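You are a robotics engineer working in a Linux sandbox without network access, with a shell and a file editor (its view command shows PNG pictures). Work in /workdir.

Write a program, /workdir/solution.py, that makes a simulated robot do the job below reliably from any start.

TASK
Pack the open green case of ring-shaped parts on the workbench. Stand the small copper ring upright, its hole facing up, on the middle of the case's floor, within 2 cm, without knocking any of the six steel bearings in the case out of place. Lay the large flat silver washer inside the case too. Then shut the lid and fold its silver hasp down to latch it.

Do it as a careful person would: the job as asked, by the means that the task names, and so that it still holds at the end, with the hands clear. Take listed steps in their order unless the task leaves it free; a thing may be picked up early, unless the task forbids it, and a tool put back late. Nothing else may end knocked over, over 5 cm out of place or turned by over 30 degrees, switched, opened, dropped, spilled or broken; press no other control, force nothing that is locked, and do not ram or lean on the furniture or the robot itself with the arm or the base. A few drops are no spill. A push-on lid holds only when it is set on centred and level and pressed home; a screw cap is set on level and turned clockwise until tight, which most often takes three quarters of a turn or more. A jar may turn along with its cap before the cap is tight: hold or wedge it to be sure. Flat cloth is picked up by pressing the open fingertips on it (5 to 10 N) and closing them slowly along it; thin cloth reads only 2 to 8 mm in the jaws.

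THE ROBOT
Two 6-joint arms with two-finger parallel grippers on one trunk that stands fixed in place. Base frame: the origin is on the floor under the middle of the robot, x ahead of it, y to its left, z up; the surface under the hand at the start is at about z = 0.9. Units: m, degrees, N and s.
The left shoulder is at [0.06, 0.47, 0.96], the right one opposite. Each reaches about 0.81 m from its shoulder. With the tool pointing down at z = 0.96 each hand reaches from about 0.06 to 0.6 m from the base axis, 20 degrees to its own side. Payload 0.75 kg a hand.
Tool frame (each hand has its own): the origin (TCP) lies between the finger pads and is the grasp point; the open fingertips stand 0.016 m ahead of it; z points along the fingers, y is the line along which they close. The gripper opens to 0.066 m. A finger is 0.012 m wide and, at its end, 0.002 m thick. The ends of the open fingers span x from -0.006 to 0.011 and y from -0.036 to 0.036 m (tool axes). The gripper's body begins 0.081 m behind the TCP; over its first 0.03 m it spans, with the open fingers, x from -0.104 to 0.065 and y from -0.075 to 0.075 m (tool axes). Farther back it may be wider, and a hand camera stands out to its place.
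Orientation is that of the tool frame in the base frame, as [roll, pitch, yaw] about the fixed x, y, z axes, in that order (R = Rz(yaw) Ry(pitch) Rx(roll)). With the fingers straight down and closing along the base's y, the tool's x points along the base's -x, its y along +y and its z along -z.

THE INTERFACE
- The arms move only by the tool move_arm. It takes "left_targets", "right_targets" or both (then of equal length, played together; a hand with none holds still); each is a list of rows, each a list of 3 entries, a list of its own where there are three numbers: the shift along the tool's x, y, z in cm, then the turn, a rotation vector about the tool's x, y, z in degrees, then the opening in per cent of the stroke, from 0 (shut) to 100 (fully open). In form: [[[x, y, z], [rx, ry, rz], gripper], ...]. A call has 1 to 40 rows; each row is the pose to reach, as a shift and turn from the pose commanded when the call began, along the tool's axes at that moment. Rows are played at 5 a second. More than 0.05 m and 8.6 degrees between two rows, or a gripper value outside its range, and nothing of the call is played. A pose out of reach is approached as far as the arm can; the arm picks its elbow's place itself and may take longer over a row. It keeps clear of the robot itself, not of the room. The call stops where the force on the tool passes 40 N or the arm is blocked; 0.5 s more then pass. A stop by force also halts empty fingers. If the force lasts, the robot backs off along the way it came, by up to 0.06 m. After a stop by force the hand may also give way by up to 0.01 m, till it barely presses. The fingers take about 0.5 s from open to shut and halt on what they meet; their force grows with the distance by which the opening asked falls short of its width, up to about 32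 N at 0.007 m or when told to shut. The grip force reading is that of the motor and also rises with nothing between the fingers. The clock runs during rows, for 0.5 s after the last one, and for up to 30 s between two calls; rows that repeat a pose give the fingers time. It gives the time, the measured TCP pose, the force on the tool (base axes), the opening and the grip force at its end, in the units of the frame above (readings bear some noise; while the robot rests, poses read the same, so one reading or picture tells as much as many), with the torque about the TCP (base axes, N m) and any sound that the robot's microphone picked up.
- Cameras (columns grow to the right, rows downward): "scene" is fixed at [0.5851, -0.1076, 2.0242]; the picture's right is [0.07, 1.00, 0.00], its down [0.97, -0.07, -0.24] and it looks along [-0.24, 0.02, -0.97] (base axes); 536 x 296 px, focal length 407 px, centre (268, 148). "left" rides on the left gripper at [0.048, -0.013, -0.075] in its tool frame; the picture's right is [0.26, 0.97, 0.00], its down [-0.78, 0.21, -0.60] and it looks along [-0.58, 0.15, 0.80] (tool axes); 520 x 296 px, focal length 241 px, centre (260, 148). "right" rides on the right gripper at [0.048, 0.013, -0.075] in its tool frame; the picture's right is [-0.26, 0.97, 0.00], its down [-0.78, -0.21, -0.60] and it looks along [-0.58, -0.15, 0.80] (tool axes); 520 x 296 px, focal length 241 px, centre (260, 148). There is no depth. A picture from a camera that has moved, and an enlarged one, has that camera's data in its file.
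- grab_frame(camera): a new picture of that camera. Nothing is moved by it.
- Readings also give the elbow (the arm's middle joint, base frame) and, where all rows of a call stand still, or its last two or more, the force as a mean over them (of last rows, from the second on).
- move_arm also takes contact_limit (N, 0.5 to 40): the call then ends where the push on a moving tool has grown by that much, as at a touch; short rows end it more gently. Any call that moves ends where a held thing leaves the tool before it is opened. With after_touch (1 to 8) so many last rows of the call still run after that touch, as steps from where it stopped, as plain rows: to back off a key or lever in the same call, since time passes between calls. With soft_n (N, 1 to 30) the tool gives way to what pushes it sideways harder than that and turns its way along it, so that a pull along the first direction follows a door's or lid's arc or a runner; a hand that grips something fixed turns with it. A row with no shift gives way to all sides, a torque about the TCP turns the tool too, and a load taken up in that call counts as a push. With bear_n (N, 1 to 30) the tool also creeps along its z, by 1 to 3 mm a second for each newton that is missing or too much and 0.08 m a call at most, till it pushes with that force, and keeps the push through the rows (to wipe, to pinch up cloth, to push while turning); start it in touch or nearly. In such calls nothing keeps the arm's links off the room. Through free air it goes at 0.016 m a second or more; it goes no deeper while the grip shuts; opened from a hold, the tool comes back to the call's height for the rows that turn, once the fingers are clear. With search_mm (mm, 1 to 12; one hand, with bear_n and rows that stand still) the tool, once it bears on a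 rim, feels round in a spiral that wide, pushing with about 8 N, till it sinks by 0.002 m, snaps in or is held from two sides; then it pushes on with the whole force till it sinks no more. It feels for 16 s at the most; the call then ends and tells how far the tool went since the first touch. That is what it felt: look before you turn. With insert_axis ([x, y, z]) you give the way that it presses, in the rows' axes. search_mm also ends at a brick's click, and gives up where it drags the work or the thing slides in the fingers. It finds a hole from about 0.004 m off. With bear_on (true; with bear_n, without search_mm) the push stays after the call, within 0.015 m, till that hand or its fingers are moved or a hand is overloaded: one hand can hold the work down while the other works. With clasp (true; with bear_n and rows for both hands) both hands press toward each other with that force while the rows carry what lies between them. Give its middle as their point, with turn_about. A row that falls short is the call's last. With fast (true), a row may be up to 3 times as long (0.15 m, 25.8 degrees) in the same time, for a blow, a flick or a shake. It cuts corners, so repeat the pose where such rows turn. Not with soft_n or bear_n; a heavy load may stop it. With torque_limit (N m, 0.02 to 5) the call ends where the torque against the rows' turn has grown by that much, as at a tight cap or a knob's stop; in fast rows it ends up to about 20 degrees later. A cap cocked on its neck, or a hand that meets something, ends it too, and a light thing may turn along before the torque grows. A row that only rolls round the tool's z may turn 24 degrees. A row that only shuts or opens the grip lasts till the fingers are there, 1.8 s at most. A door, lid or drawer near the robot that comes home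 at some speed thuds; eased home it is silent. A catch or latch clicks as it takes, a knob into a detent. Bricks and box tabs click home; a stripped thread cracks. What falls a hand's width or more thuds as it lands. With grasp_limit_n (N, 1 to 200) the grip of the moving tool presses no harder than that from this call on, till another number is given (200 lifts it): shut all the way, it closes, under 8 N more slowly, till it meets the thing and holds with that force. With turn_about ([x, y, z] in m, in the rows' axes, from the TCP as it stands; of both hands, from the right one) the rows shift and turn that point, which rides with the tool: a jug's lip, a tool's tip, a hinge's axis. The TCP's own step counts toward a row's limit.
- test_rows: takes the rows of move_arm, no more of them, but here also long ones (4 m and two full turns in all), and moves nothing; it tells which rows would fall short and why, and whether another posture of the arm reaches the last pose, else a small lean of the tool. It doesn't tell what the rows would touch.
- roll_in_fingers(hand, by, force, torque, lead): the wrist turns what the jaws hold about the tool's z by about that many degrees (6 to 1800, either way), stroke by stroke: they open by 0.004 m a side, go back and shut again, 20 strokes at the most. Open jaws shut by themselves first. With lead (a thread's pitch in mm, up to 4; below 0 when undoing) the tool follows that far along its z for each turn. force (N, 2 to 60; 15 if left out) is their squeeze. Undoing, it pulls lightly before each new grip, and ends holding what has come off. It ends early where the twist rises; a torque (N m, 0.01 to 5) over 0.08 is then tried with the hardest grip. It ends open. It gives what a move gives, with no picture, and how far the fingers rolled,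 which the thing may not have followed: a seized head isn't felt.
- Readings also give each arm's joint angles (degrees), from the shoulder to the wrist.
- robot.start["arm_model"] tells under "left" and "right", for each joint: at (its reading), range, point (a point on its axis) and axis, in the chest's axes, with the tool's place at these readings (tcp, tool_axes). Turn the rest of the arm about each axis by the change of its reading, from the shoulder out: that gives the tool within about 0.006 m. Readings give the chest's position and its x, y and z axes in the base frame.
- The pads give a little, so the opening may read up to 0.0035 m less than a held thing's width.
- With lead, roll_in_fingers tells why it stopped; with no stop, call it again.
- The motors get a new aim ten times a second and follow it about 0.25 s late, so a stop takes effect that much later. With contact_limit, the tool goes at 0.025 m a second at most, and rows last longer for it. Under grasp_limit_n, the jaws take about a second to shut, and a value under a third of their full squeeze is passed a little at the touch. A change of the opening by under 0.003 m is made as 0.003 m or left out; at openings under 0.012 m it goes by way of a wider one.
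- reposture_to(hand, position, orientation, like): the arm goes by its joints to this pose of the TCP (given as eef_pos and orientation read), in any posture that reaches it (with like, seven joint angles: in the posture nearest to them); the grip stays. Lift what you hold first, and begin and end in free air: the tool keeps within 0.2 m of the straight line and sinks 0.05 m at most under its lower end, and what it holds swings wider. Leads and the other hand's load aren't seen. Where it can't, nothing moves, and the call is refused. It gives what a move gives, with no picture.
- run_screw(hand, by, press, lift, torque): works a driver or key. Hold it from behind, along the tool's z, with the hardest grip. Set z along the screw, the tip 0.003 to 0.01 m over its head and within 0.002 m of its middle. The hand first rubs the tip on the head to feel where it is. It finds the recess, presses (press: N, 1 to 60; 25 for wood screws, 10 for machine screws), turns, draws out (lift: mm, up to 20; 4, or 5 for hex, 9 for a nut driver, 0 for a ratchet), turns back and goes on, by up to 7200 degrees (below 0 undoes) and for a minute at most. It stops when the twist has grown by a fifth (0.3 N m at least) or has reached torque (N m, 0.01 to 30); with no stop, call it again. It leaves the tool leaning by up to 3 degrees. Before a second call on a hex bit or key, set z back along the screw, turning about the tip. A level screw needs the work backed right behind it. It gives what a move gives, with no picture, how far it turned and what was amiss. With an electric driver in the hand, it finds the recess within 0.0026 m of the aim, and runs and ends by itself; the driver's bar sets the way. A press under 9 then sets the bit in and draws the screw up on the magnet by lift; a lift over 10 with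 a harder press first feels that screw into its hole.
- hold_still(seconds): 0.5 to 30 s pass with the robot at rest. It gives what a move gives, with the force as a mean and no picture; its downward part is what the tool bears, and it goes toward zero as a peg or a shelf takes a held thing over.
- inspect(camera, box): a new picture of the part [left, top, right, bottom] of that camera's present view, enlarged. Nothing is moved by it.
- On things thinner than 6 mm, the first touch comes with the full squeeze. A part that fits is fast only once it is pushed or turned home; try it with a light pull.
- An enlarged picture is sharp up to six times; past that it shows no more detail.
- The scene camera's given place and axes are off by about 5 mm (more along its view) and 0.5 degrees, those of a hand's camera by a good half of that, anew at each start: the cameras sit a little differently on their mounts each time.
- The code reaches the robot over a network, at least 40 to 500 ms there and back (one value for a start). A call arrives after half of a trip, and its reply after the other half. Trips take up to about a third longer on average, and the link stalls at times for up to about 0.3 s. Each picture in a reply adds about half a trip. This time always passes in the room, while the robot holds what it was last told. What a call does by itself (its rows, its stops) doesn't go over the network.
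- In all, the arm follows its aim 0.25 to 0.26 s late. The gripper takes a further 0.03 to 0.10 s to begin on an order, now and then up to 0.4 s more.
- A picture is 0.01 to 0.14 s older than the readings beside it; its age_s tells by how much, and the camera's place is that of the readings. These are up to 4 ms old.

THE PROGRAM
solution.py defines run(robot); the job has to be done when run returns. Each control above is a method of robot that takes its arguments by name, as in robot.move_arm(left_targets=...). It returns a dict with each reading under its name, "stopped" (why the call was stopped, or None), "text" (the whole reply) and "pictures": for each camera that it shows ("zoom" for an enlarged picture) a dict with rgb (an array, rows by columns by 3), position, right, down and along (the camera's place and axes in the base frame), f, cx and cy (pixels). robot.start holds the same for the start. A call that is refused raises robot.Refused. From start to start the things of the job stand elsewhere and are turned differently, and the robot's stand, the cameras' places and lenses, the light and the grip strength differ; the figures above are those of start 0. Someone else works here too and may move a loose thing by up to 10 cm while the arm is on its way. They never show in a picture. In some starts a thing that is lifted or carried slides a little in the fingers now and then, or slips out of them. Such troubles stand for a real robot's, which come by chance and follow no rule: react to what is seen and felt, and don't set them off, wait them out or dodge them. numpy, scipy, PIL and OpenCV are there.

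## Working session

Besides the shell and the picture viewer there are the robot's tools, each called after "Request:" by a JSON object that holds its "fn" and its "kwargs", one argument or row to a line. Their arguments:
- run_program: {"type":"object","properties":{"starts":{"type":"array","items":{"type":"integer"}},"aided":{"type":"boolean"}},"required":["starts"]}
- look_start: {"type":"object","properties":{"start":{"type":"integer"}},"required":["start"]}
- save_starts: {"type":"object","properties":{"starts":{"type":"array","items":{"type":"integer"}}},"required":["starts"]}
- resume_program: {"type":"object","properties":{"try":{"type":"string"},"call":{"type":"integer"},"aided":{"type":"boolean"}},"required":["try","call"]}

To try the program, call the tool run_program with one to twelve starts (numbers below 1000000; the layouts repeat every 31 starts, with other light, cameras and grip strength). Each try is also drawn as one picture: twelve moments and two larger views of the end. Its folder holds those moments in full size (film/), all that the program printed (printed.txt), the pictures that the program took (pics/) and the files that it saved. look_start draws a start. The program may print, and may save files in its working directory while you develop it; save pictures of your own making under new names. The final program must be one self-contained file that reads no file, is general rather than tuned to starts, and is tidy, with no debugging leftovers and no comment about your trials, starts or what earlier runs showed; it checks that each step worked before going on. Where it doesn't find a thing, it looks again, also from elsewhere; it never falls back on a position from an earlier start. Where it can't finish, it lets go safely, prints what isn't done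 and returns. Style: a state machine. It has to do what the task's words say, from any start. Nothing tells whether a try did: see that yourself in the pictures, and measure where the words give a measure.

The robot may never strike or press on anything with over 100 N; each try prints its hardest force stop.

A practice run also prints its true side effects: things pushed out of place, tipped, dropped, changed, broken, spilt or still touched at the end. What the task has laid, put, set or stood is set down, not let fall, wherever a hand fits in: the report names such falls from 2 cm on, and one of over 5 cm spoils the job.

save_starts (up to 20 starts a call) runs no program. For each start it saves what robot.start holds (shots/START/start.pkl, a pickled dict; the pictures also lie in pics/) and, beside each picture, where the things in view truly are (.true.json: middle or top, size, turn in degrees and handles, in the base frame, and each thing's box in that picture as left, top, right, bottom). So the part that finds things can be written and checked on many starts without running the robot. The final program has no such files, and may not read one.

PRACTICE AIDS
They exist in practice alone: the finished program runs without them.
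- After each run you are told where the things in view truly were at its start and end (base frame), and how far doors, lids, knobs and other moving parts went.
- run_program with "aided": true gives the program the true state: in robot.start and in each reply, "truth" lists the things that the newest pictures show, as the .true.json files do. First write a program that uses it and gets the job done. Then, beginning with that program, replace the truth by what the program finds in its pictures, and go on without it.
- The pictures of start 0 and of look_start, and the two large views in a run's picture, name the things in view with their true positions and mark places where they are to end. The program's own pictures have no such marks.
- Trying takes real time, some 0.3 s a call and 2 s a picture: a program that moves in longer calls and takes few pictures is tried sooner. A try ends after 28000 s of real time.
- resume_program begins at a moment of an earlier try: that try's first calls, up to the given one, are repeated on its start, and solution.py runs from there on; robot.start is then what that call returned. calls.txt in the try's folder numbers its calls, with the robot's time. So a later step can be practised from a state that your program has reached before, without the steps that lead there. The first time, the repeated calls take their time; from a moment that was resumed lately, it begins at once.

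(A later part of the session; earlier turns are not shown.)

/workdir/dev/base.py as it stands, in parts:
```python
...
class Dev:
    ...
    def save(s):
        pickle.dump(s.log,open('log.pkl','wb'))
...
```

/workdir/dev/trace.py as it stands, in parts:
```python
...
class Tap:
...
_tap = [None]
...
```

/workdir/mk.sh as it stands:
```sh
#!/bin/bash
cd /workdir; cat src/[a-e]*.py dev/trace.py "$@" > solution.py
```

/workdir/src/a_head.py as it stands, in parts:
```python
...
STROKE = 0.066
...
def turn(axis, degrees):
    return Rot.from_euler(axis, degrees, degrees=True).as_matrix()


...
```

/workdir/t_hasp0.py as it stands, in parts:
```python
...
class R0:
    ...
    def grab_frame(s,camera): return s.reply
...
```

```bash
cd /workdir && cat dev/trace.py v.py ld.py; ls runs; cut -c1-170 runs/013_start1/trace.txt | grep -v "^ *[0-9]* .*look" | head -230
```

```text
# ---- development only
import pickle as _pk, traceback as _tb
np.set_printoptions(precision=1, suppress=True, linewidth=170)
_T = []
def tr(*a): _T.append(' '.join(str(x) for x in a))
class Tap:
    def __init__(s, robot):
        s._r = robot; s.start = robot.start; s.Refused = robot.Refused; s.log = [('start', {}, robot.start)]; s.last = robot.start
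    def __getattr__(s, name):
        def f(**k):
            try: r = getattr(s._r, name)(**k)
            except s.Refused as e: tr('   ! REFUSED', name, e); s.log.append((name, k, {'refused': str(e)})); raise
            s.log.append((name, k, r))
            if 't' in r: s.last = r
            odd = [l for l in r['text'].split('\n') if not l.startswith(('left_', 'right_', 'chest', 't:', 'taken', 'left joints', 'right joints')) and 'times; it has' not in l]
            if odd: tr('   !', len(s.log) - 1, odd)
            return r
        return f
    def save(s): _pk.dump(s.log, open('log.pkl', 'wb'))
def _f(x):
    if isinstance(x, Part): return 'Part(%s %s %.2f)' % (x.foot * 1000, x.lying if x.lying is None else round(x.lying), x.clarity)
    if isinstance(x, Plan): return 'Plan(%.1f %s %s %s %s)' % (x.cost, x.arm.side, np.round(x.take), np.round(x.leave), x.goal * 1000)
    if isinstance(x, Case): return 'Case(%s %.1f %.1f)' % (x.middle[:2] * 1000, x.yaw, x.lid)
    if isinstance(x, Kind): return x.name
    if isinstance(x, list): return '[' + ', '.join(map(_f, x)) + ']'
    if isinstance(x, np.ndarray): return str(x * 1000)
    return str(x)
_tap = [None]
def _wrap(owner, name, extra=None):
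    f = owner[name] if isinstance(owner, dict) else getattr(owner, name)
    def g(*a, **k):
        r = f(*a, **k); tr(len(_tap[0].log) - 1, 't%.0f' % _tap[0].last['t'], name, extra(a, r) if extra else _f(r)); return r
    if isinstance(owner, dict): owner[name] = g
    else: setattr(owner, name, g)
for _n in ('survey', 'place_ring', 'place_washer', 'shut_lid', 'latch', 'take', 'set_down', 'hold_lid', 'fold_hasp'): _wrap(Job, _n)
_wrap(Job, 'sightings', lambda a, r: a[1].name + ' ' + _f(r)); _wrap(Planner, 'plan')
for _n in ('find_case', 'find_hasp'): _wrap(globals(), _n)
_wrap(globals(), 'find_bearings', lambda a, r: [np.round(b[:2] * 1000).astype(int).tolist() for b in r])
_wrap(Arm, 'look', lambda a, r: '%s %s %s %s mount %s' % (a[0].side, a[0].placed_at is not None and a[0].placed_at[0] is a[0].read[0], a[0].shift * 1000, np.degrees(rotvec(a[0].twist)), a[0].mount_known))
_wrap(Arm, 'move', lambda a, r: '%s %s to %s err %s %.1f F %s open %.1f' % (a[0].side[0], r, a[-1][0] * 1000, (a[0].pose[0] - a[-1][0]) * 1000, np.degrees(np.linalg.norm(rotvec(a[0].pose[1] @ a[-1][1].T))), a[0].force, a[0].opening * 1000))
_wrap(Arm, 'set_grip', lambda a, r: 'open %.1f' % (a[0].opening * 1000)); _wrap(Arm, 'bear_down', lambda a, r: '%s %s' % (a[0].pose[0] * 1000, a[0].force))
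_run = run
def run(robot):
    _tap[0] = t = Tap(robot)
    try: _run(t)
    except Exception: tr(_tb.format_exc()); raise
    finally: t.save(); open('trace.txt', 'w').write('\n'.join(_T) + '\n')
import sys,pickle,numpy as np,cv2
from PIL import Image
# v.py run cols scale idx...   (indices into log.pkl; a:b ranges)
run,cols,sc=sys.argv[1],int(sys.argv[2]),float(sys.argv[3]); log=pickle.load(open(run+'/log.pkl','rb'))
idx=[]
for a in sys.argv[4:]:
    idx+=list(range(*map(int,a.split(':')))) if ':' in a else [int(a)]
ims=[]
for i in idx:
    if i>=len(log): continue
    for c,p in log[i][2].get('pictures',{}).items():
        b=np.zeros((296,536,3),np.uint8); a=p['rgb']; b[:a.shape[0],:a.shape[1]]=a[:296,:536]
        b=cv2.resize(b,None,fx=sc,fy=sc,interpolation=cv2.INTER_AREA); cv2.putText(b,f'{i} {c}',(5,15),0,0.5,(255,255,0),1); ims.append(b)
while len(ims)%cols: ims.append(np.zeros_like(ims[0]))
Image.fromarray(np.vstack([np.hstack(ims[i:i+cols]) for i in range(0,len(ims),cols)])).save('my/a.png')
import pickle,glob,json,time,sys
from PIL import Image
for f in sorted(glob.glob('/workdir/src/[a-e]*.py')): exec(compile(open(f).read(),f,'exec'))
np.set_printoptions(precision=1,suppress=True,linewidth=170)
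002_start1
004_start0
005_start0
005_start8
006_start0
007_start8
008_start1
008_start4
009_start1
009_start4
010_start1
010_start4
011_start4
012_start4
013_start1
013_start8
1 t2 move l True to [ 210.1  469.9 1160.1] err [-0.7  0.   1.4] 0.4 F [8.3 0.8 9.7] open 66.0
2 t4 move r True to [ 210.1 -470.1 1160.1] err [-0.8 -0.4  0.5] 0.4 F [ 8.8 -0.5  8.8] open 66.0
9 t4 find_case Case([449.7 -73.3] 0.4 109.8)
10 t4 find_case Case([449.9 -73.1] 0.2 109.5)
11 t4 find_bearings [[-40, 0], [-40, 80], [35, -1], [36, 80], [-41, -81], [35, -81]]
11 t4 sightings ring []
11 t4 sightings ring [Part([ 507.7 -238.3  900. ] None 1.72)]
11 t4 sightings ring []
11 t4 sightings ring [Part([ 507.9 -237.9  900. ] None 1.76)]
11 t4 sightings ring []
11 t4 sightings ring []
12 t4 sightings ring [Part([ 507.2 -237.9  900. ] None 1.67)]
12 t4 sightings washer []
12 t4 sightings washer []
12 t4 sightings washer []
12 t4 sightings washer [Part([538.9 211.9 900. ] None 7.67)]
12 t4 sightings washer [Part([509.9 590.9 900. ] None 1.53)]
12 t4 sightings washer [Part([538.9 211.9 900. ] None 8.47)]
13 t4 sightings washer [Part([538.9 211.9 900. ] None 10.94)]
14 t13 move l True to [ 300.   146.9 1010. ] err [-1.5  1.7  3.5] 0.6 F [-7.4 10.4 -3.6] open 66.0
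16 t18 move l True to [ 208.6  442.7 1162. ] err [-0.4  0.8 -0.5] 0.5 F [-0.2 -1.6 -9.3] open 66.0
17 t20 move r True to [ 300.  -293.1 1010. ] err [-0.9 -1.9  1.7] 0.2 F [-7.9 -9.  -3.4] open 66.0
19 t24 move r True to [ 210.7 -493.1 1161.5] err [-2.2 -0.3 -1.3] 0.3 F [ 1.7  1.3 -9.5] open 66.0
19 t24 survey place_ring
20 t24 find_case Case([449.8 -73.2] 0.3 109.5)
21 t24 sightings ring [Part([ 507.7 -237.9  900. ] None 1.66)]
21 t24 plan Plan(6.0 right [225 -25] [180 -25] [449.8 -73.2 905. ])
22 t31 move r True to [ 502.4 -243.2  986. ] err [-1.  -0.5  1.5] 0.4 F [-16.6  -6.6  -5.9] open 38.0
24 t34 move r True to [ 502.4 -243.2  945.2] err [-0.3 -0.2  4.6] 0.2 F [2.8 2.1 7.1] open 38.0
25 t34 sightings ring [Part([ 509.1 -237.5  900. ] None 0.87)]
26 t35 move r True to [ 503.8 -242.8  943.2] err [ 1.2 -0.2 -2.3] 0.3 F [3.3 2.7 7.7] open 38.0
27 t36 move r True to [ 503.8 -242.8  943.2] err [ 0.9 -0.2 -2.6] 0.3 F [ 5.3  1.8 -6.4] open 38.0
28 t37 move r True to [ 503.8 -242.8  943.2] err [-0.   0.3 -1.8] 0.3 F [ 0.2 -1.4 -9.2] open 38.0
29 t39 move r True to [ 503.8 -242.8  943.2] err [-0.1  1.1  0.3] 0.4 F [ 2.6  0.9 -7.6] open 38.0
30 t41 move r True to [ 503.8 -242.8  921.2] err [0.5 0.1 2. ] 0.3 F [3.9 2.6 5.7] open 38.0
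31 t42 set_grip open 17.8
31 t42 take True
   ! 32 ['stopped in row 6 (right hand): the held thing left the tool; the commanded pose is now the measured one']
32 t44 move r False to [ 504.2 -242.9  986. ] err [ 0.  -0.2 -0.5] 0.5 F [-6.4 -2.7 -3.9] open 0.0
32 t44 set_down False
34 t52 move r True to [ 209.2 -490.4 1160.8] err [ 0.4 -0.5 -0.6] 0.4 F [ 1.   1.9 -9.7] open 0.0
34 t52 place_ring place_ring
35 t52 find_case Case([449.8 -73.2] 0.2 109.5)
36 t52 sightings ring []
37 t52 sightings ring []
38 t52 sightings ring [Part([ 510.3 -239.4  900. ] None 1.78)]
39 t52 sightings ring []
40 t52 sightings ring [Part([ 510.3 -239.5  900. ] None 1.81)]
41 t52 sightings ring []
42 t52 sightings ring []
43 t52 sightings ring [Part([ 509.8 -239.3  900. ] None 1.74)]
43 t52 plan Plan(6.2 right [225 -25] [180 -25] [449.8 -73.2 905. ])
44 t62 move r True to [ 504.5 -244.6  986. ] err [-1.7 -1.6 -3.5] 0.5 F [-15.8  -6.5  -3.9] open 38.0
46 t64 move r True to [ 504.5 -244.6  945.2] err [-0.2 -1.1 -3. ] 0.5 F [3.  1.8 6.9] open 38.0
47 t64 sightings ring [Part([ 511.7 -239.2  900. ] None 0.79)]
48 t65 move r True to [ 506.3 -244.6  943.2] err [-0.4 -0.  -4.1] 0.5 F [-14.1  -7.3  -0.6] open 38.0
49 t66 move r True to [ 506.3 -244.6  943.2] err [ 1.6 -0.6 -1.2] 0.2 F [-2.9  0.3 -9. ] open 38.0
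50 t68 move r True to [ 506.3 -244.6  943.2] err [ 0.1 -0.4  0.3] 0.2 F [13.3  6.  -1.3] open 38.0
51 t70 move r True to [ 506.3 -244.6  921.2] err [-0.1  1.5  3.9] 0.5 F [3.7 1.2 6.4] open 38.0
52 t71 set_grip open 17.7
52 t71 take True
53 t73 move r True to [ 506.1 -242.9  986. ] err [0.1 0.8 0.1] 0.3 F [ 0.1 -1.5 -9.8] open 17.7
55 t85 move r True to [442.3 -73.2 986. ] err [0.2 2.6 0.2] 0.4 F [-16.1 -19.4  -6. ] open 17.7
56 t85 find_case Case([450.8 -73.2] 0.3 109.2)
58 t87 move r True to [442.3 -73.2 940.2] err [0.7 0.3 2.3] 0.3 F [2.  5.2 5.9] open 17.7
59 t88 move r True to [442.3 -73.2 938.2] err [ 0.1 -0.3 -2.8] 0.2 F [1.3 2.6 5.8] open 17.7
60 t89 move r True to [442.3 -73.2 938.2] err [-0.9 -0.3 -2.9] 0.5 F [-13.5 -17.5  -2.6] open 17.7
61 t91 move r True to [442.3 -73.2 923.2] err [1.6 1.  3.6] 0.4 F [ 4.5  8.1 13.5] open 17.7
62 t93 set_grip open 27.7
62 t93 set_down True
63 t95 move r True to [444.1 -71.8 986. ] err [ 0.2  1.  -3.7] 0.4 F [-2.3 -1.5 -9.4] open 27.7
64 t102 move r True to [ 209.2 -490.9 1160.6] err [ 0.   1.9 -2.2] 0.4 F [ 2.   1.4 -9.2] open 27.7
64 t102 place_ring place_ring
65 t102 find_case Case([449.8 -73.1] 0.3 109.5)
66 t102 sightings ring []
67 t102 sightings ring []
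68 t102 sightings ring []
69 t102 sightings ring [Part([450.1 -68.3 905. ] None 1.24)]
70 t102 sightings ring [Part([450.1 -68.2 905. ] None 1.28)]
71 t102 sightings ring []
72 t102 sightings ring []
73 t102 sightings ring []
74 t102 sightings ring []
75 t108 move r True to [ 300.  -399.6 1070. ] err [-1.   1.4  0.9] 0.6 F [-6.4 -3.3 -3.4] open 65.7
76 t108 sightings ring []
77 t110 move r True to [ 380.  -376.1 1070. ] err [-1.   1.2  0.2] 0.1 F [-8.3 -3.9 -3.7] open 65.7
78 t110 sightings ring []
79 t113 move r True to [ 380. -235. 1070.] err [-0.2  0.4 -0.9] 0.4 F [-11.5 -10.9  -9. ] open 65.7
80 t113 sightings ring [Part([450.9 -68.2 905. ] None 1.49)]
81 t117 move r True to [ 210.9 -490.7 1163.2] err [ 1.1  0.5 -0.9] 0.1 F [ 0.8  2.2 -9.7] open 65.7
81 t117 place_ring place_washer
82 t117 find_case Case([449.8 -73.2] 0.3 109.5)
83 t117 sightings washer [Part([538.9 211.9 900. ] None 11.05)]
83 t117 plan Plan(9.0 left [180 -25] [ 90 -25] [447.6 -21.2 905. ])
84 t125 move l True to [532.2 211.9 986. ] err [ 0.7  2.8 -1.3] 0.2 F [-17.4   9.3  -4.9] open 52.0
86 t128 move l True to [532.2 211.9 949.2] err [1.7 0.8 0.2] 0.1 F [ 3.6 -1.8  6.6] open 52.0
87 t128 sightings washer [Part([538.9 211.9 900. ] None 6.26)]
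88 t130 move l True to [532.2 211.9 926.2] err [1.1 0.6 0.7] 0.1 F [ 3.1 -1.6  6.8] open 52.0
89 t130 sightings washer [Part([540.9 209.9 900. ] None 2.66)]
90 t132 move l True to [534.2 209.9 924.2] err [ 1.1 -1.8 -3.5] 0.4 F [-15.9  10.9  -2.3] open 52.0
91 t133 move l True to [534.2 209.9 924.2] err [ 0.1 -0.9 -3.5] 0.3 F [13.1 -9.3 -3. ] open 52.0
92 t134 move l True to [534.2 209.9 924.2] err [ 0.2 -0.1 -0.6] 0.1 F [ 17.  -10.1  -1.7] open 52.0
93 t135 move l True to [534.2 209.9 914.2] err [1.6 0.7 1.6] 0.1 F [ 1.4 -1.4  6.2] open 52.0
94 t137 set_grip open 32.1
94 t137 take True
95 t139 move l True to [536.1 211.  986. ] err [ 1.7  1.2 -1.8] 0.4 F [ -0.9   1.  -10.4] open 32.1
   ! 96 ['stopped in row 5 (left hand): the held thing left the tool; the commanded pose is now the measured one']
96 t141 move l False to [447.6 -14.5 986. ] err [-28.4 226.8   0. ] 90.3 F [ 0.5  1.  -0.4] open 0.0
96 t141 set_down False
98 t148 move l True to [ 209.2  444.7 1160.7] err [ 1.6 -0.4 -3.6] 0.3 F [ 2.  -1.1 -9.1] open 0.0
98 t148 place_washer place_washer
99 t148 find_case Case([449.8 -73.1] 0.2 109.5)
100 t148 sightings washer []
101 t148 sightings washer []
102 t148 sightings washer []
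103 t148 sightings washer [Part([456.8 164.9 900. ] None 11.19)]
104 t148 sightings washer [Part([457.8 164.9 900. ] None 7.40)]
105 t148 sightings washer [Part([509.8 590.9 900. ] None 1.66)]
106 t148 sightings washer []
107 t148 sightings washer [Part([456.8 165.9 900. ] None 15.71)]
107 t148 plan Plan(4.7 left [330  25] [330  25] [447.6 -21.1 905. ])
108 t158 move l True to [456.1 166.3 986. ] err [-1.1  1.4 -2.6] 0.5 F [-13.9   9.5  -4.6] open 51.9
110 t160 move l True to [456.1 166.3 951.9] err [ 0.5  2.2 -1.6] 0.4 F [ 2.5 -1.8  6.6] open 51.9
111 t160 sightings washer [Part([456.8 165.9 900. ] None 5.01)]
112 t162 move l True to [456.1 166.3 928.9] err [-0.2  0.4 -1.7] 0.5 F [ 3.  -1.6  7. ] open 51.9
113 t162 sightings washer [Part([457.8 164.9 900. ] None 4.77)]
114 t164 move l True to [457.1 165.3 926.9] err [-0.  -0.3 -3.6] 0.4 F [-12.1   9.9  -0.2] open 51.9
115 t165 move l True to [457.1 165.3 926.9] err [ 0.7 -1.8 -3.5] 0.2 F [ 15.1 -10.7  -2. ] open 51.9
116 t166 move l True to [457.1 165.3 926.9] err [-0.   0.1 -1. ] 0.2 F [ 9.9 -7.3 -6.2] open 51.9
117 t167 move l True to [457.1 165.3 926.9] err [1.2 0.5 1. ] 0.3 F [-2.5  1.4 -8.7] open 51.9
118 t169 move l True to [457.1 165.3 916.9] err [0.5 0.3 3.5] 0.3 F [ 1.9 -1.8  6.4] open 51.9
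119 t170 set_grip open 0.0
120 t172 set_grip open 52.0
120 t172 take False
121 t173 move l True to [456.8 164.7 986. ] err [0.1 1.9 1.1] 0.1 F [  0.7  -0.7 -10.6] open 52.2
122 t177 move l True to [ 210.   443.9 1162.3] err [-0.6 -1.2 -0.6] 0.3 F [ 2.  -2.8 -9.5] open 52.2
122 t177 place_washer place_washer
123 t177 find_case Case([449.8 -73.1] 0.3 109.5)
124 t177 sightings washer []
125 t177 sightings washer []
126 t177 sightings washer [Part([461.8 176.9 900. ] None 11.53)]
127 t177 sightings washer [Part([461.8 176.9 900. ] None 10.65)]
128 t177 sightings washer [Part([509.8 590.9 900. ] None 1.64)]
129 t177 sightings washer []
130 t177 sightings washer [Part([460.8 176.9 900. ] None 14.86)]
130 t177 plan Plan(4.7 left [330  25] [330  25] [447.6 -21.1 905. ])
131 t187 move l True to [460.1 177.3 986. ] err [-0.4  2.5 -0.2] 0.3 F [-13.8   9.   -5.3] open 52.2
133 t189 move l True to [460.1 177.3 951.9] err [0.8 0.8 3.3] 0.6 F [ 3.6 -0.7  7.4] open 52.2
134 t189 sightings washer [Part([460.8 176.9 900. ] None 4.09)]
135 t191 move l True to [460.1 177.3 928.9] err [0.4 1.  3.4] 0.4 F [ 2.8 -1.   6.4] open 52.2
136 t191 sightings washer [Part([461.8 176.9 900. ] None 4.62)]
137 t193 move l True to [461.1 177.3 926.9] err [-1.1 -1.1 -1.8] 0.3 F [-9.3  5.8  0.8] open 52.2
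138 t194 move l True to [461.1 177.3 926.9] err [ 1.2  0.4 -0.2] 0.5 F [ 5.2 -3.6 -4.8] open 52.2
139 t195 move l True to [461.1 177.3 926.9] err [ 0.7 -0.6  0.2] 0.3 F [ 9.9 -7.  -2.7] open 52.2
140 t196 move l True to [461.1 177.3 916.9] err [ 0.9 -0.4  1.5] 0.2 F [ 1.9  0.  11.6] open 52.2
141 t198 set_grip open 32.1
141 t198 take True
142 t200 move l True to [462.  175.6 986. ] err [-0.1 -1.5 -3.1] 0.3 F [ -1.1   0.2 -10.4] open 32.1
   ! 143 ['stopped in row 7 (left hand): the held thing left the tool; the commanded pose is now the measured one']
143 t202 move l False to [446.9 -20.7 986. ] err [-46.8  88.6  -1.6] 0.4 F [ 1.3 -2.4  0.4] open 0.0
143 t202 set_down False
145 t208 move l True to [ 209.9  444.1 1162.5] err [-1.6 -0.8 -1.8] 0.6 F [ 2.3 -2.2 -8.1] open 0.0
145 t208 place_washer place_washer
146 t208 find_case Case([449.8 -73.2] 0.3 109.5)
147 t208 sightings washer []
148 t208 sightings washer []
149 t208 sightings washer []
150 t208 sightings washer [Part([405.8 114.8 900. ] None 9.76)]
151 t208 sightings washer []
152 t208 sightings washer [Part([509.8 590.8 900. ] None 1.50)]
153 t208 sightings washer []
154 t208 sightings washer [Part([404.8 114.8 900. ] None 12.96)]
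154 t208 plan Plan(4.6 left [ 60 -25] [ 90 -25] [447.6 -21.2 905. ])
155 t217 move l True to [408.1 120.6 986. ] err [ 0.2  2.2 -3.5] 0.5 F [-16.7  10.4  -3.4] open 51.6
157 t219 move l True to [408.1 120.6 949.2] err [ 0.7  1.3 -1.5] 0.6 F [ 3.2 -2.9  6.7] open 51.6
158 t219 sightings washer [Part([405.8 114.8 900. ] None 11.05)]
159 t221 move l True to [409.1 120.6 926.2] err [-0.3  1.3 -1.9] 0.5 F [ 3.1 -1.2  5.7] open 51.6
160 t221 sightings washer [Part([404.8 113.8 900. ] None 5.96)]
161 t223 move l True to [408.1 119.6 924.2] err [-1.7 -1.1 -3.7] 0.3 F [ 3.5 -2.1  6.1] open 51.6
162 t224 move l True to [408.1 119.6 924.2] err [ 0.3 -0.8 -1.4] 0.4 F [-4.9  2.4 -7.5] open 51.6
163 t225 move l True to [408.1 119.6 924.2] err [ 0.4 -0.5 -1.8] 0.2 F [ 17.8 -11.7  -0.8] open 51.6
164 t226 move l True to [408.1 119.6 924.2] err [ 0.1  0.5 -1.6] 0.3 F [ 15.5 -10.4  -1.8] open 51.6
165 t228 move l True to [408.1 119.6 914.2] err [1.  0.8 2.8] 0.2 F [ 2.2 -1.8  6.4] open 51.6
166 t229 set_grip open 32.0
166 t229 take True
167 t231 move l True to [409.1 120.4 986. ] err [-0.6  0.6 -2.7] 0.3 F [-1.1 -0.5 -9.2] open 32.0
168 t234 move l True to [447.6 -14.6 986. ] err [ 0.1  1.6 -0.4] 0.2 F [-22.4  21.2  -7.8] open 32.0
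169 t234 find_case Case([450.1 -73.1] 0.3 109.5)
171 t237 move l True to [447.6 -14.6 933.2] err [-0.3  1.6  1.2] 0.1 F [ 4.5 -3.7  6.3] open 32.0
172 t238 move l True to [447.6 -14.6 931.2] err [ 0.6 -1.5 -1.2] 0.4 F [-0.2  1.2  3.8] open 32.0
173 t239 move l True to [447.6 -14.6 931.2] err [-0.5 -0.9  0.8] 0.3 F [ 2.7 -2.  -4.7] open 32.0
174 t241 move l True to [447.6 -14.6 919.2] err [-0.7 -1.8  3.1] 0.4 F [ 0.7 -0.8  9.4] open 32.0
175 t242 set_grip open 43.5
175 t242 set_down True
176 t244 move l True to [446.9 -16.4 986. ] err [-0.5  0.  -7.2] 0.5 F [-18.2  18.6  -8.3] open 44.0
177 t250 move l True to [ 210.3  444.9 1165.2] err [-0.3 -0.8 -1.7] 0.2 F [ 1.7 -1.3 -9.5] open 44.0
177 t250 place_washer place_washer
178 t250 find_case Case([450.1 -73.3] 0.2 109.5)
179 t250 sightings washer [Part([446.6 -26.2 905. ] None 20.94)]
180 t250 find_case Case([450.  -73.3] 0.2 109.5)
181 t250 sightings ring []
182 t250 sightings ring []
183 t250 sightings ring []
184 t250 sightings ring [Part([450.4 -68.4 905. ] None 1.23)]
185 t250 sightings ring [Part([450.5 -68.6 905. ] None 1.25)]
186 t250 sightings ring []
187 t250 sightings ring []
188 t250 sightings ring []
189 t250 sightings ring []
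190 t256 move r True to [ 300.  -399.6 1070. ] err [-1.2  0.4  0.9] 0.2 F [ 1.6 -1.   7.5] open 65.7
191 t256 sightings ring []
192 t258 move r True to [ 380.  -376.1 1070. ] err [ 0.6  0.8 -2. ] 0.5 F [-11.8  -5.   -7.1] open 65.7
193 t258 sightings ring []
194 t261 move r True to [ 380. -235. 1070.] err [ 0.3 -0.1 -3.6] 0.5 F [-10.1 -10.6  -8.9] open 65.7
195 t261 sightings ring [Part([450.8 -68.4 905. ] None 1.41)]
196 t265 move r True to [ 210.7 -490.9 1162.7] err [ 1.5  1.  -0.5] 0.3 F [ 1.2  1.1 -9.6] open 65.7
197 t265 find_bearings [[-40, 0], [-40, 80], [35, 0], [36, 80], [35, -81], [-41, -81], [-1, 5]]
197 t265 place_washer shut_lid
198 t265 find_case Case([450.1 -73.3] 0.2 109.5)
199 t272 move r True to [ 514.8 -287.9 1094.1] err [ 0.8  0.4 -5.9] 0.9 F [-1.2 -1.4  3.7] open 65.7
200 t274 move r True to [ 574.7 -257.7 1074.1] err [ 0.   0.6 -5.5] 0.9 F [-18.   -3.5  -1.2] open 65.7
201 t274 find_case Case([450.1 -73.3] 0.2 109.6)
202 t275 move r True to [ 574.7 -257.7 1074.1] err [ 1.3  0.5 -1.2] 0.2 F [-3.   1.8 -6.2] open 65.7
203 t277 move r True to [ 587.6 -191.1 1069.4] err [ 0.  -0.6 -4.1] 0.5 F [-20.   -5.8   0.7] open 65.7
205 t288 move r True to [ 412.3 -194.5  982.3] err [2.1 0.5 1.3] 0.3 F [12.1  4.  -3.9] open 41.4
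206 t291 move r True to [ 414.5 -239.   983.5] err [2.  1.1 2.1] 0.3 F [13.8  7.  -2.5] open 41.4
   ! 207 ['heard: click']
207 t293 move r True to [ 414.7 -274.  1043.5] err [ 2.2  0.5 -1.8] 0.4 F [-0.4  1.8 -8.9] open 41.7
208 t296 move r True to [ 210.7 -490.9 1162.7] err [0.6 0.2 0.8] 0.3 F [ 2.7 -0.9 -9.3] open 41.7
208 t296 shut_lid shut_lid
```

```bash
cd /workdir && ls runs/013_start1 runs/013_start1/film; cat runs/013_start1/printed.txt; cut -c1-170 runs/013_start1/trace.txt | tail -32; cat dev/e7.py; grep -n "lid" dev/e6.py | head -20
```

```text
runs/013_start1:
calls.txt
film
film.png
log.pkl
pics
printed.txt
solution.py
trace.txt

runs/013_start1/film:
00_0s.png
01_13s.png
02_44s.png
03_67s.png
04_87s.png
05_108s.png
06_141s.png
07_167s.png
08_198s.png
09_231s.png
10_288s.png
11_334s.png
Done: the ring and the washer are in the case, the lid is shut and the hasp is latched.
201 t274 find_case Case([450.1 -73.3] 0.2 109.6)
202 t275 move r True to [ 574.7 -257.7 1074.1] err [ 1.3  0.5 -1.2] 0.2 F [-3.   1.8 -6.2] open 65.7
203 t277 move r True to [ 587.6 -191.1 1069.4] err [ 0.  -0.6 -4.1] 0.5 F [-20.   -5.8   0.7] open 65.7
205 t288 move r True to [ 412.3 -194.5  982.3] err [2.1 0.5 1.3] 0.3 F [12.1  4.  -3.9] open 41.4
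206 t291 move r True to [ 414.5 -239.   983.5] err [2.  1.1 2.1] 0.3 F [13.8  7.  -2.5] open 41.4
   ! 207 ['heard: click']
207 t293 move r True to [ 414.7 -274.  1043.5] err [ 2.2  0.5 -1.8] 0.4 F [-0.4  1.8 -8.9] open 41.7
208 t296 move r True to [ 210.7 -490.9 1162.7] err [0.6 0.2 0.8] 0.3 F [ 2.7 -0.9 -9.3] open 41.7
208 t296 shut_lid shut_lid
209 t296 find_case Case([ 441.5 -109.7] 3.0 -4.5)
209 t296 shut_lid latch
210 t296 find_case Case([ 445.2 -109.2] 3.0 0.0)
211 t301 move r True to [ 446.9 -174.3 1039.4] err [ 0.6  2.6 -2.2] 0.8 F [-13.5 -11.   -4. ] open 0.0
212 t301 find_case Case([ 445.3 -109. ] 3.1 0.0)
213 t304 move r True to [ 446.9 -174.3  975.4] err [-0.   3.5  4.5] 0.9 F [ 4.8  3.6 12.1] open 0.0
214 t306 bear_down [ 448.3 -170.1  979.8] [ 4.1  1.9 19.5]
214 t306 hold_lid True
215 t311 move l True to [280.  -72.9 992. ] err [-1.8  0.  -2.7] 0.6 F [-6.6 19.3 -3.1] open 66.0
216 t311 look left True [ -3.3 -27.2   4.4] [-2.6  1.8  2.4] mount True
216 t311 find_hasp 85.22697484621207
217 t313 move l True to [ 332.  -111.2  986.4] err [ 0.4  1.2 11.1] 1.1 F [  7.1 -21.    6.6] open 0.0
218 t314 move l True to [ 332.5 -111.2  983.4] err [-0.2  0.6 -3.6] 0.3 F [ 1.8 -6.9  9.9] open 0.0
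219 t316 move l True to [ 332.5 -111.2  983.4] err [-0.4 -0.1 -5.5] 0.5 F [-10.8  30.6  -4.4] open 0.0
220 t320 move l True to [ 358.2 -110.3  952.3] err [-9.3 -5.7 -2.8] 1.0 F [-13.7  21.1   1.8] open 0.0
221 t322 move l True to [ 314.3 -112.6  952.3] err [ -0.5   0.1 -12.3] 1.0 F [ 11.2 -30.7   1.5] open 0.0
222 t323 move l True to [280.  -72.9 992. ] err [ -0.7  -0.3 -11.8] 0.9 F [  7.  -24.5   2.8] open 65.5
223 t323 look left True [ -3.2 -26.6   4.3] [-2.6  1.7  2.4] mount True
223 t323 find_hasp -4.964005022810325
223 t323 fold_hasp True
224 t328 move l True to [ 206.9  443.3 1164.4] err [ 3.9 -1.5 -4. ] 0.7 F [ 1.5 -3.2 -9.5] open 65.5
226 t334 move r True to [ 210.7 -490.9 1162.7] err [-2.   0.4 -2. ] 0.5 F [-0.1  1.2 -9.7] open 0.0
226 t334 latch None
def run(robot):
    robot=Tap(robot); r=robot.start
    def rel(side,d,n=3,**k):
        R=turn('xyz',robot.last[side+'_orientation'])
        rows=[[(R.T@np.array(d)*100*t).tolist(),[0,0,0],0] for t in list(np.arange(1,n+1)/n)+[1]]
        r=robot.move_arm(**{side+'_targets':rows},**k)
        print(side,d,'L',np.array(r['left_eef_pos'])*1000,np.array(r['left_contact_force']),'R',np.array(r['right_eef_pos'])*1000,np.array(r['right_contact_force']),[t.get('now',t['centre']) for t in r['truth'] if 'case' in t['name'] and 'top' not in t])
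        return r
    robot.grab_frame(camera='left')
    R=turn('xyz',r['right_orientation'])
    try: rel('right',[0,0,0],n=5,bear_n=15,bear_on=True,insert_axis=(-R.T@UP).tolist())
    except robot.Refused as e: print('refused',e); rel('right',[0,0,0],n=5,bear_n=15,bear_on=True)
    for i in range(8):
        r=rel('left',[0.002,0,0])
        if 'click' in str(r.get('heard')): break
    rel('left',[0.002,0,0]); rel('left',[-0.04,0,0.01]); rel('right',[0,0,0.05]); 
2:    hinge,A=case.lid_frame(a); U,Y,N=A.T
17:        v=View.of(zoom(robot,c.middle+[0.02,0,0.96],1.8)['pictures']['zoom']); n=find_case(v,v.cover(L.solids()+A.solids()),shut); print('case',n.middle*1000,n.yaw,n.lid); return n
27:    beta=next(bb for bb in range(-5,-45,-3) if np.linalg.norm((lambda p,R:p-0.2*R[:,2])(*straddle(c,c.lid,bb,0))-A.shoulder-A.shift)<0.583)
29:    p,R=at(c.lid,-0.04); A.swing_to(p+[-0.05,-0.03,0.02],R); A.move((p,R)); A.settle(p,R,0.003,2)
30:    A.move(at(c.lid),step=0.015); A.grip=0.042
32:        p,R=at(a); return min((p+f@R.T)[:,2].min() for f in finger_solids(0.042,0.03))
34:    A.move(*[at(x) for x in np.linspace(c.lid,end,25)[1:]],step=0.015); show(A,*at(end),end); state(end)
40:        R=pointing(np.sin(np.radians(lean))*d-np.cos(np.radians(lean))*UP,X); low=min((f@R.T)[:,2].min() for f in finger_solids(0,0.01))
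```

```bash
cd /workdir && python v.py runs/013_start1 3 0.9 66 69 80 179 25 89 113 136 160
```

```text
(no output)
```

View /workdir/my/a.png

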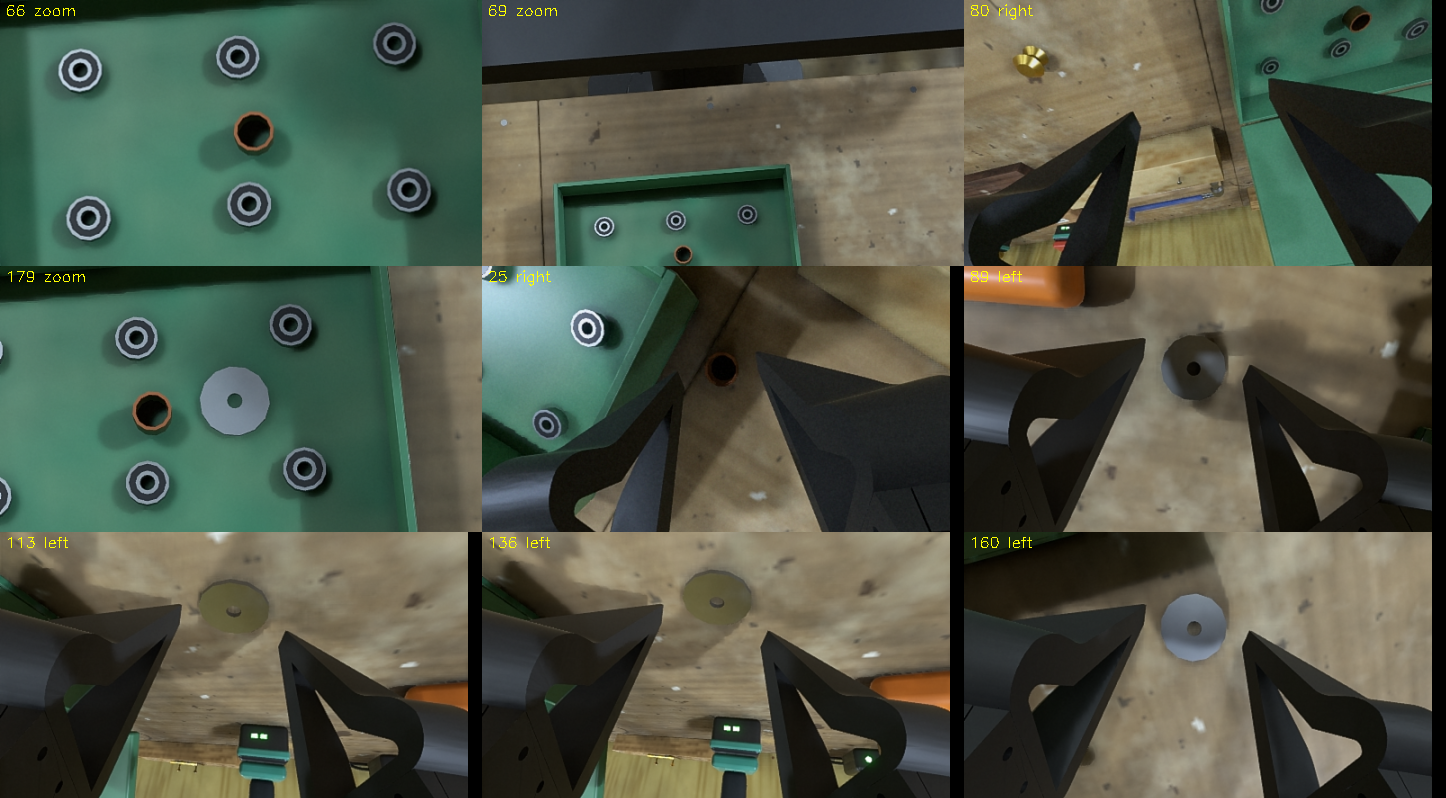

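```bash
cd /workdir && sed -n 195,215p runs/013_start1/calls.txt | cut -c1-150; cat dev/e6.py; python - <<'E'
from PIL import Image
im=Image.open('runs/013_start1/film/10_288s.png'); print(im.size)
E
```

```text
195 261.6 s grab_frame
196 265.2 s move_arm
197 265.4 s inspect
198 265.7 s inspect
199 272.2 s move_arm
200 273.7 s move_arm
201 273.9 s inspect
202 275.2 s move_arm
203 277.1 s move_arm
204 285.9 s move_arm
205 288.4 s move_arm
206 291.3 s move_arm
207 292.9 s move_arm
208 296.2 s move_arm
209 296.5 s inspect
210 296.9 s inspect
211 300.8 s move_arm
212 301.0 s inspect
213 303.7 s move_arm
214 306.0 s move_arm
215 310.7 s move_arm
def straddle(case,a,beta,sway,u=0.13,depth=0.028):
    hinge,A=case.lid_frame(a); U,Y,N=A.T
    z=np.cos(np.radians(beta))*Y-np.sin(np.radians(beta))*N
    R=pointing(z-np.tan(np.radians(sway))*U,-U)
    edge=hinge+u*U-CASE_Y*Y+0.006*N
    return edge-R@(TIP-[0,0,depth]),R
def run(robot):
    robot=Tap(robot)
    try: go(robot)
    finally: robot.save()
def go(robot):
    b=quick_map(robot); L=Arm(robot,'left',b); A=Arm(robot,'right',b)
    def state(tag,P=None,k=4):
        r=robot.grab_frame(camera='scene') if P is None else zoom(robot,P,k)
        print('  ',tag,[(t['name'][-4:],t.get('now',t.get('centre')),t.get('yaw','')) for t in r['truth'] if 'case' in t['name'] and 'top' not in t]); return r
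    def locate(shut):
        v=View.of(zoom(robot,c.middle+[0.02,0,0.96],1.8)['pictures']['zoom']); n=find_case(v,v.cover(L.solids()+A.solids()),shut); print('case',n.middle*1000,n.yaw,n.lid); return n
    v=View.of(robot.start['pictures']['scene']); c=find_case(v,np.zeros(v.rgb.shape[:2],bool)); c=locate(False)
    for a,name,guess in ((L,'fender washer',[0.42,0.32,0.9]),(A,'copper ferrule',[0.42,-0.2,0.9])):
        t=[x for n,k,r in robot.log for x in truth(r,name)]
        P=np.array(t[0]['centre'] if t else guess); zoom(robot,P,6)
        az=np.degrees(np.arctan2(*(P-a.shoulder)[1::-1])); R=tool_axes(az,10)
        for h in (0.11,0.06):
            a.move((P+[0,0,h]+R@[0.04,0,0]*(1 if P[0]<0.48 else 2.5),R)); a.look()
        a.move((a.pose[0]+[0,0,0.08],R))
    L.move((np.array([0.27,0.42,1.1]),tool_axes(-10,0)))
    beta=next(bb for bb in range(-5,-45,-3) if np.linalg.norm((lambda p,R:p-0.2*R[:,2])(*straddle(c,c.lid,bb,0))-A.shoulder-A.shift)<0.583)
    def at(a,depth=0.028): return straddle(c,a,np.interp(a,[15,70,110],[28,0,beta]),np.interp(a,[15,70,110],[20,5,0]),depth=depth)
    p,R=at(c.lid,-0.04); A.swing_to(p+[-0.05,-0.03,0.02],R); A.move((p,R)); A.settle(p,R,0.003,2)
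    A.move(at(c.lid),step=0.015); A.grip=0.042
    def low(a):
        p,R=at(a); return min((p+f@R.T)[:,2].min() for f in finger_solids(0.042,0.03))
    end=next(a for a in range(10,40) if low(a)>BENCH_Z+CASE_H+0.006)
    A.move(*[at(x) for x in np.linspace(c.lid,end,25)[1:]],step=0.015); show(A,*at(end),end); state(end)
    p,R=at(end); A.move((p+c.axes@[0,-0.045,0],R),step=0.005); state('out')
    A.move((p+c.axes@[0,-0.08,0.06],R)); c=locate(True)
    # hold
    X,Y=c.axes[:,0],c.axes[:,1]; P=c.world([0.015,-0.035,BENCH_Z+CASE_H+LID_T]); d=unit(np.r_[(P-A.shoulder)[:2],0]+0.3*Y)
    def hold(lean,h):
        R=pointing(np.sin(np.radians(lean))*d-np.cos(np.radians(lean))*UP,X); low=min((f@R.T)[:,2].min() for f in finger_solids(0,0.01))
        p=P-R@TIP; p[2]=P[2]-low+0.002+h; return p,R
    lean=next(l for l in range(25,60,3) if A.reaches(hold(l,0.02)[0]+0.005*d,hold(l,0)[1])); print('lean',lean)
    A.grip=0; A.move(hold(lean,0.05),hold(lean,0.012)); print(A.look()[1]); A.settle(*hold(lean,0.008),0.002,2); show(A,*hold(lean,0),'over')
    piv=c.world([-0.0883,0,0.956]); a=L
    R=pointing(0.4*X-0.2*Y-0.9*UP,X)
    def tip(ang,r=0.02,off=0.0):
        t=np.radians(ang); P=piv+r*(-np.sin(t)*X-np.cos(t)*UP)+off*(-np.cos(t)*X+np.sin(t)*UP)
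        return P-R@(TIP+[np.interp(ang,[0,80],[-0.004,0.002]),0,0.002]),R
    for h in (-0.001,-0.004):
        A.move(hold(lean,h),step=0.004); show(A,*hold(lean,0),'press %g'%h)
    state('held')
    a.grip=0.066; a.move((piv+[-0.07,0.1,0.09],R),(piv+[-0.06,0,0.03],R)); print(a.look()[1]); a.grip=0; a.move((piv+[-0.05,0,0.04],R),tip(80,off=0.015)); print(a.look()[1]); a.settle(*tip(80,off=0.012),0.001,3)
    for ang,off in ((40,0.002),(15,0.002),(0,0.002),(0,-0.001),(0,-0.004),(0,-0.008)):
        a.move(*([tip(60,off=0.002)] if ang==40 else []),tip(ang,off=off),step=0.004); show(a,*tip(ang,off=off),ang); state(ang,piv,6)
        if 'click' in a.heard: break
    a.move(tip(0,off=0.03),step=0.01); a.grip=0.066; a.move((piv+[-0.06,0,0.03],R)); a.look(); A.move(hold(lean,0.05)); A.swing_to(np.array([0.3,-0.35,1.1]),tool_axes(20,0))
    a.move((piv+[-0.07,0,0.1],R),(np.array([0.3,0.35,1.1]),tool_axes(0,0))); state('end',piv,6)
(640, 400)
```

View /workdir/runs/013_start1/film/10_288s.png

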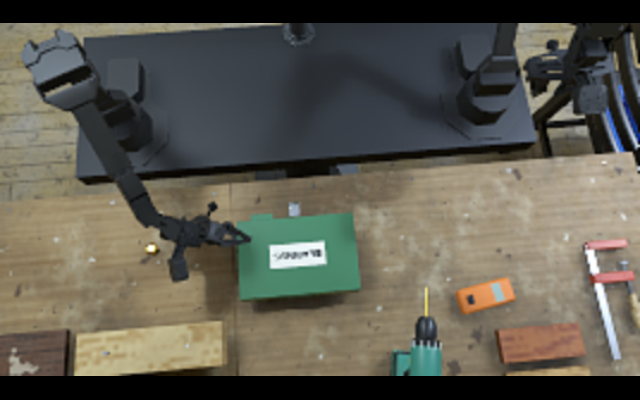

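```bash
cd /workdir && cat dev/base.py | head -60; cat > dev/e8.py <<'E'
def run(robot):
    _tap[0] = robot = Tap(robot); r=robot.start
    def case(r): return [(t['name'][-6:],t.get('now',t.get('centre')),t.get('yaw','')) for t in r['truth'] if 'case' in t['name'] and 'top' not in t]
    def rel(side,d,n=2,g=0.042,**k):
        R=turn('xyz',robot.last[side+'_orientation'])
        rows=[[(R.T@np.array(d)*100*t).tolist(),[0,0,0],100*g/STROKE] for t in list(np.arange(1,n+1)/n)+[1]]
        r=robot.move_arm(**{side+'_targets':rows},**k)
        q=robot.grab_frame(camera=side)
        print(d,np.array(r[side+'_eef_pos'])*1000,np.array(r[side+'_contact_force']),r.get('heard'),case(q))
    robot.inspect(camera='scene',box=[170,110,290,240]); rel('right',[0,0,0])
    for i in range(8): rel('right',[0,-0.008,0])
    robot.save()
E
./mk.sh dev/e8.py
```

```text
import numpy as np, cv2, pickle, json
from scipy.spatial.transform import Rotation as Rot
np.set_printoptions(precision=4, suppress=True, linewidth=160)
SH={'left':np.array([0.06,0.47,0.96]),'right':np.array([0.06,-0.47,0.96])}
def toolR(yaw,tilt,roll=0):
    # yaw: heading of the tool's -x ; tilt: fingers lean out along that heading
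    return Rot.from_euler('z',yaw,degrees=True)*Rot.from_euler('y',-tilt,degrees=True)*Rot.from_euler('y',180,degrees=True)*Rot.from_euler('z',roll,degrees=True)
class Dev:
    def __init__(s,robot):
        s.r=robot; s.last=robot.start; s.log=[]; s.cmd={}; s.grip={}
        for h in SH:
            s.cmd[h]=s.meas(h); s.grip[h]=min(100,s.last[h+'_opening']/0.066*100)
    def meas(s,h):
        return np.array(s.last[h+'_eef_pos'],float),Rot.from_euler('xyz',s.last[h+'_orientation'],degrees=True)
    def call(s,name,tag='',**k):
        r=getattr(s.r,name)(**k)
        if 'left_eef_pos' in r: s.last=r
        s.log.append((name,tag,k,r,{h:(c[0].copy(),c[1].as_matrix()) for h,c in s.cmd.items()}))
        return r
    def save(s):
        pickle.dump(s.log,open('log.pkl','wb'))
    def path(s,h,poses,grip=None,step=0.03,ang=6,hold=0,tag='',**k):
        if grip is not None: s.grip[h]=grip
        P=[]; p0,R0=s.cmd[h]
        for p,R in poses:
            p=np.array(p,float); rv=(R0.inv()*R).as_rotvec()
            n=int(max(1,np.ceil(np.linalg.norm(p-p0)/step),np.ceil(np.degrees(np.linalg.norm(rv))/ang)))
            for i in range(1,n+1): P.append((p0+(p-p0)*i/n,R0*Rot.from_rotvec(rv*i/n)))
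            p0,R0=p,R
        P+= [P[-1]]*hold
        while P:
            Q,P=P[:40],P[40:]
            p0,R0=s.cmd[h]
            rows=[[list(map(float,R0.inv().apply(p-p0)*100)),list(map(float,(R0.inv()*R).as_rotvec(degrees=True))),float(s.grip[h])] for p,R in Q]
            s.cmd[h]=Q[-1]
            r=s.call('move_arm',tag,**{h+'_targets':rows},**k)
            if r['stopped']:
                print('STOP',r['stopped']); s.cmd[h]=s.meas(h); break
        return r
    def go(s,h,p,R,**k): return s.path(h,[(p,R)],**k)
    def show(s,h,tag=''):
        p,R=s.meas(h); pc,Rc=s.cmd[h]
        print(tag,h,'t',s.last['t'],'p',p,'err_mm',((p-pc)*1000).round(1),'rot_err',(R*Rc.inv()).as_rotvec(degrees=True).round(1),'F',s.last[h+'_contact_force'],'open',s.last[h+'_opening'],s.last[h+'_grasp_force'],'q',s.last[h+'_joint angles'])
    def truth(s,name,r=None):
        r=r or s.r.start
        return [t for t in r['truth'] if t['name']==name]
def project(pic,P):
    q=np.atleast_2d(P)-pic['position']; z=q@pic['along']
    return np.stack([pic['cx']+pic['f']*(q@pic['right'])/z,pic['cy']+pic['f']*(q@pic['down'])/z],-1)
def zoom_at(d,cam,P,k,tag=''):
    pic=d.r.start['pictures']['scene']; u,v=project(pic,P)[0]; w,h=536/k,296/k
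    u=np.clip(u,w/2,536-w/2); v=np.clip(v,h/2,296-h/2)
    return d.call('inspect',tag,camera=cam,box=[int(u-w/2),int(v-h/2),int(u+w/2),int(v+h/2)])
```

Request:
{"fn": "resume_program", "kwargs": {
  "try": "013_start1",
  "call": 205,
  "aided": true
}}

```text
start 1: the program ran to its end; ended at 304 s after 19 calls; force stops 0; side effects: none; picture: runs/014_start1/film.png
truly, at the start (base frame, m): bearing case top [0.45, -0.05, 0.905], turned -90.0 degrees; ball bearing middle [0.41, -0.05, 0.908], turned -87.0 degrees; ball bearing middle [0.485, -0.05, 0.908], turned -95.0 degrees; fender washer middle [0.538, 0.236, 0.901], turned -120.0 degrees; bearing case lid middle [0.57, -0.051, 1.027], turned to 110.0 degrees (shut 0.0, open 110.0); bearing case hasp middle [0.606, -0.05, 1.125], turned to 80.0 degrees (shut 0.0, open 80.0); brass knob middle [0.4, -0.38, 0.913], turned 0.0 degrees; started nail middle [0.62, -0.45, 0.975], slid to 0.0 (shut 0.0, open 0.025); bar clamp middle [0.6, 0.659, 0.912], turned 0.0 degrees; moisture meter middle [0.569, 0.368, 0.913], turned 100.0 degrees; moisture meter switch middle [0.577, 0.321, 0.93], slid to -0.0 (shut 0.0, open 0.012); bar clamp jaw middle [0.555, 0.656, 0.912], slid to -0.0 (shut 0.0, open 0.16); shelf beam middle [0.62, -0.37, 0.93], turned 90.0 degrees; bar clamp pad middle [0.547, 0.69, 0.912], slid to 0.0 (shut 0.0, open 0.024); ball bearing middle [0.41, -0.13, 0.908], turned -95.0 degrees; cordless driver chuck middle [0.63, 0.176, 1.094], turned to -0.0 degrees (shut 0.0, open 360.0)
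truly, at the end (base frame, m): bearing case lid middle [0.447, -0.067, 0.954], turned to -0.0 degrees (shut 0.0, open 110.0); bearing case hasp middle [0.342, -0.068, 0.955], turned to 79.9 degrees (shut 0.0, open 80.0); brass knob middle [0.4, -0.38, 0.913], turned 0.0 degrees; bearing case middle [0.448, -0.066, 0.924], turned -89.0 degrees; shelf beam middle [0.62, -0.37, 0.93], turned 90.0 degrees; bar clamp middle [0.6, 0.659, 0.912], turned 0.0 degrees
truly, parts that move: bearing case lid turns from 0 (shut) to 110 (open) degrees: 110 at the start, -0 to 110 on the way, -0 at the end; bearing case hasp turns from 0 (shut) to 80 (open) degrees: 80 at the start, 79.9 to 80 on the way, 79.9 at the end; started nail slides from 0 (shut) to 25 (open) mm: 0 at the start, 0 to 0 on the way, 0 at the end; moisture meter switch slides from 0 (shut) to 12 (open) mm: -0 at the start, -0 to -0 on the way, -0 at the end; bar clamp jaw slides from 0 (shut) to 160 (open) mm: -0 at the start, -0 to -0 on the way, -0 at the end; bar clamp pad slides from 0 (shut) to 24 (open) mm: 0 at the start, 0 to 0 on the way, 0 at the end; cordless driver chuck turns from 0 (shut) to 360 (open) degrees: -0 at the start, -0 to -0 on the way, -0 at the end; cordless driver trigger slides from 0 (shut) to 8 (open) mm: -0 at the start, -0 to -0 on the way, -0 at the end
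[0, 0, 0] [ 413.5 -173.3  980.9] [ 9.8  2.4 -3.8] None [('se lid', 3.6, ''), ('e hasp', 80.0, ''), ('g case', [0.45, -0.05, 0.924], -90.0)]
[0, -0.008, 0] [ 413.3 -177.   981.4] [14.1 10.  -3.7] None [('se lid', 3.2, ''), ('e hasp', 79.9, ''), ('g case', [0.45, -0.051, 0.924], -90.0)]
[0, -0.008, 0] [ 413.7 -184.9  982.2] [13.4 11.  -2.6] None [('se lid', 3.3, ''), ('e hasp', 79.9, ''), ('g case', [0.449, -0.057, 0.924], -89.0)]
[0, -0.008, 0] [ 413.7 -193.   982.7] [15.   8.  -1.1] None [('se lid', 3.3, ''), ('e hasp', 79.9, ''), ('g case', [0.448, -0.064, 0.924], -89.0)]
[0, -0.008, 0] [ 414.3 -202.4  982.1] [12.4  6.5 -2.7] None [('se lid', 1.2, ''), ('e hasp', 79.9, ''), ('g case', [0.448, -0.066, 0.924], -89.0)]
[0, -0.008, 0] [ 413.8 -211.   981.6] [13.5  7.  -3.4] click [('se lid', -0.0, ''), ('e hasp', 79.9, ''), ('g case', [0.448, -0.066, 0.924], -89.0)]
[0, -0.008, 0] [ 414.6 -219.4  980.5] [14.4  5.7 -3.5] None [('se lid', -0.0, ''), ('e hasp', 79.9, ''), ('g case', [0.448, -0.066, 0.924], -89.0)]
[0, -0.008, 0] [ 413.8 -226.9  981.3] [14.5  5.5 -3.2] None [('se lid', -0.0, ''), ('e hasp', 79.9, ''), ('g case', [0.448, -0.066, 0.924], -89.0)]
[0, -0.008, 0] [ 414.2 -235.3  981.8] [12.7  4.  -3.5] None [('se lid', -0.0, ''), ('e hasp', 79.9, ''), ('g case', [0.448, -0.066, 0.924], -89.0)]
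```

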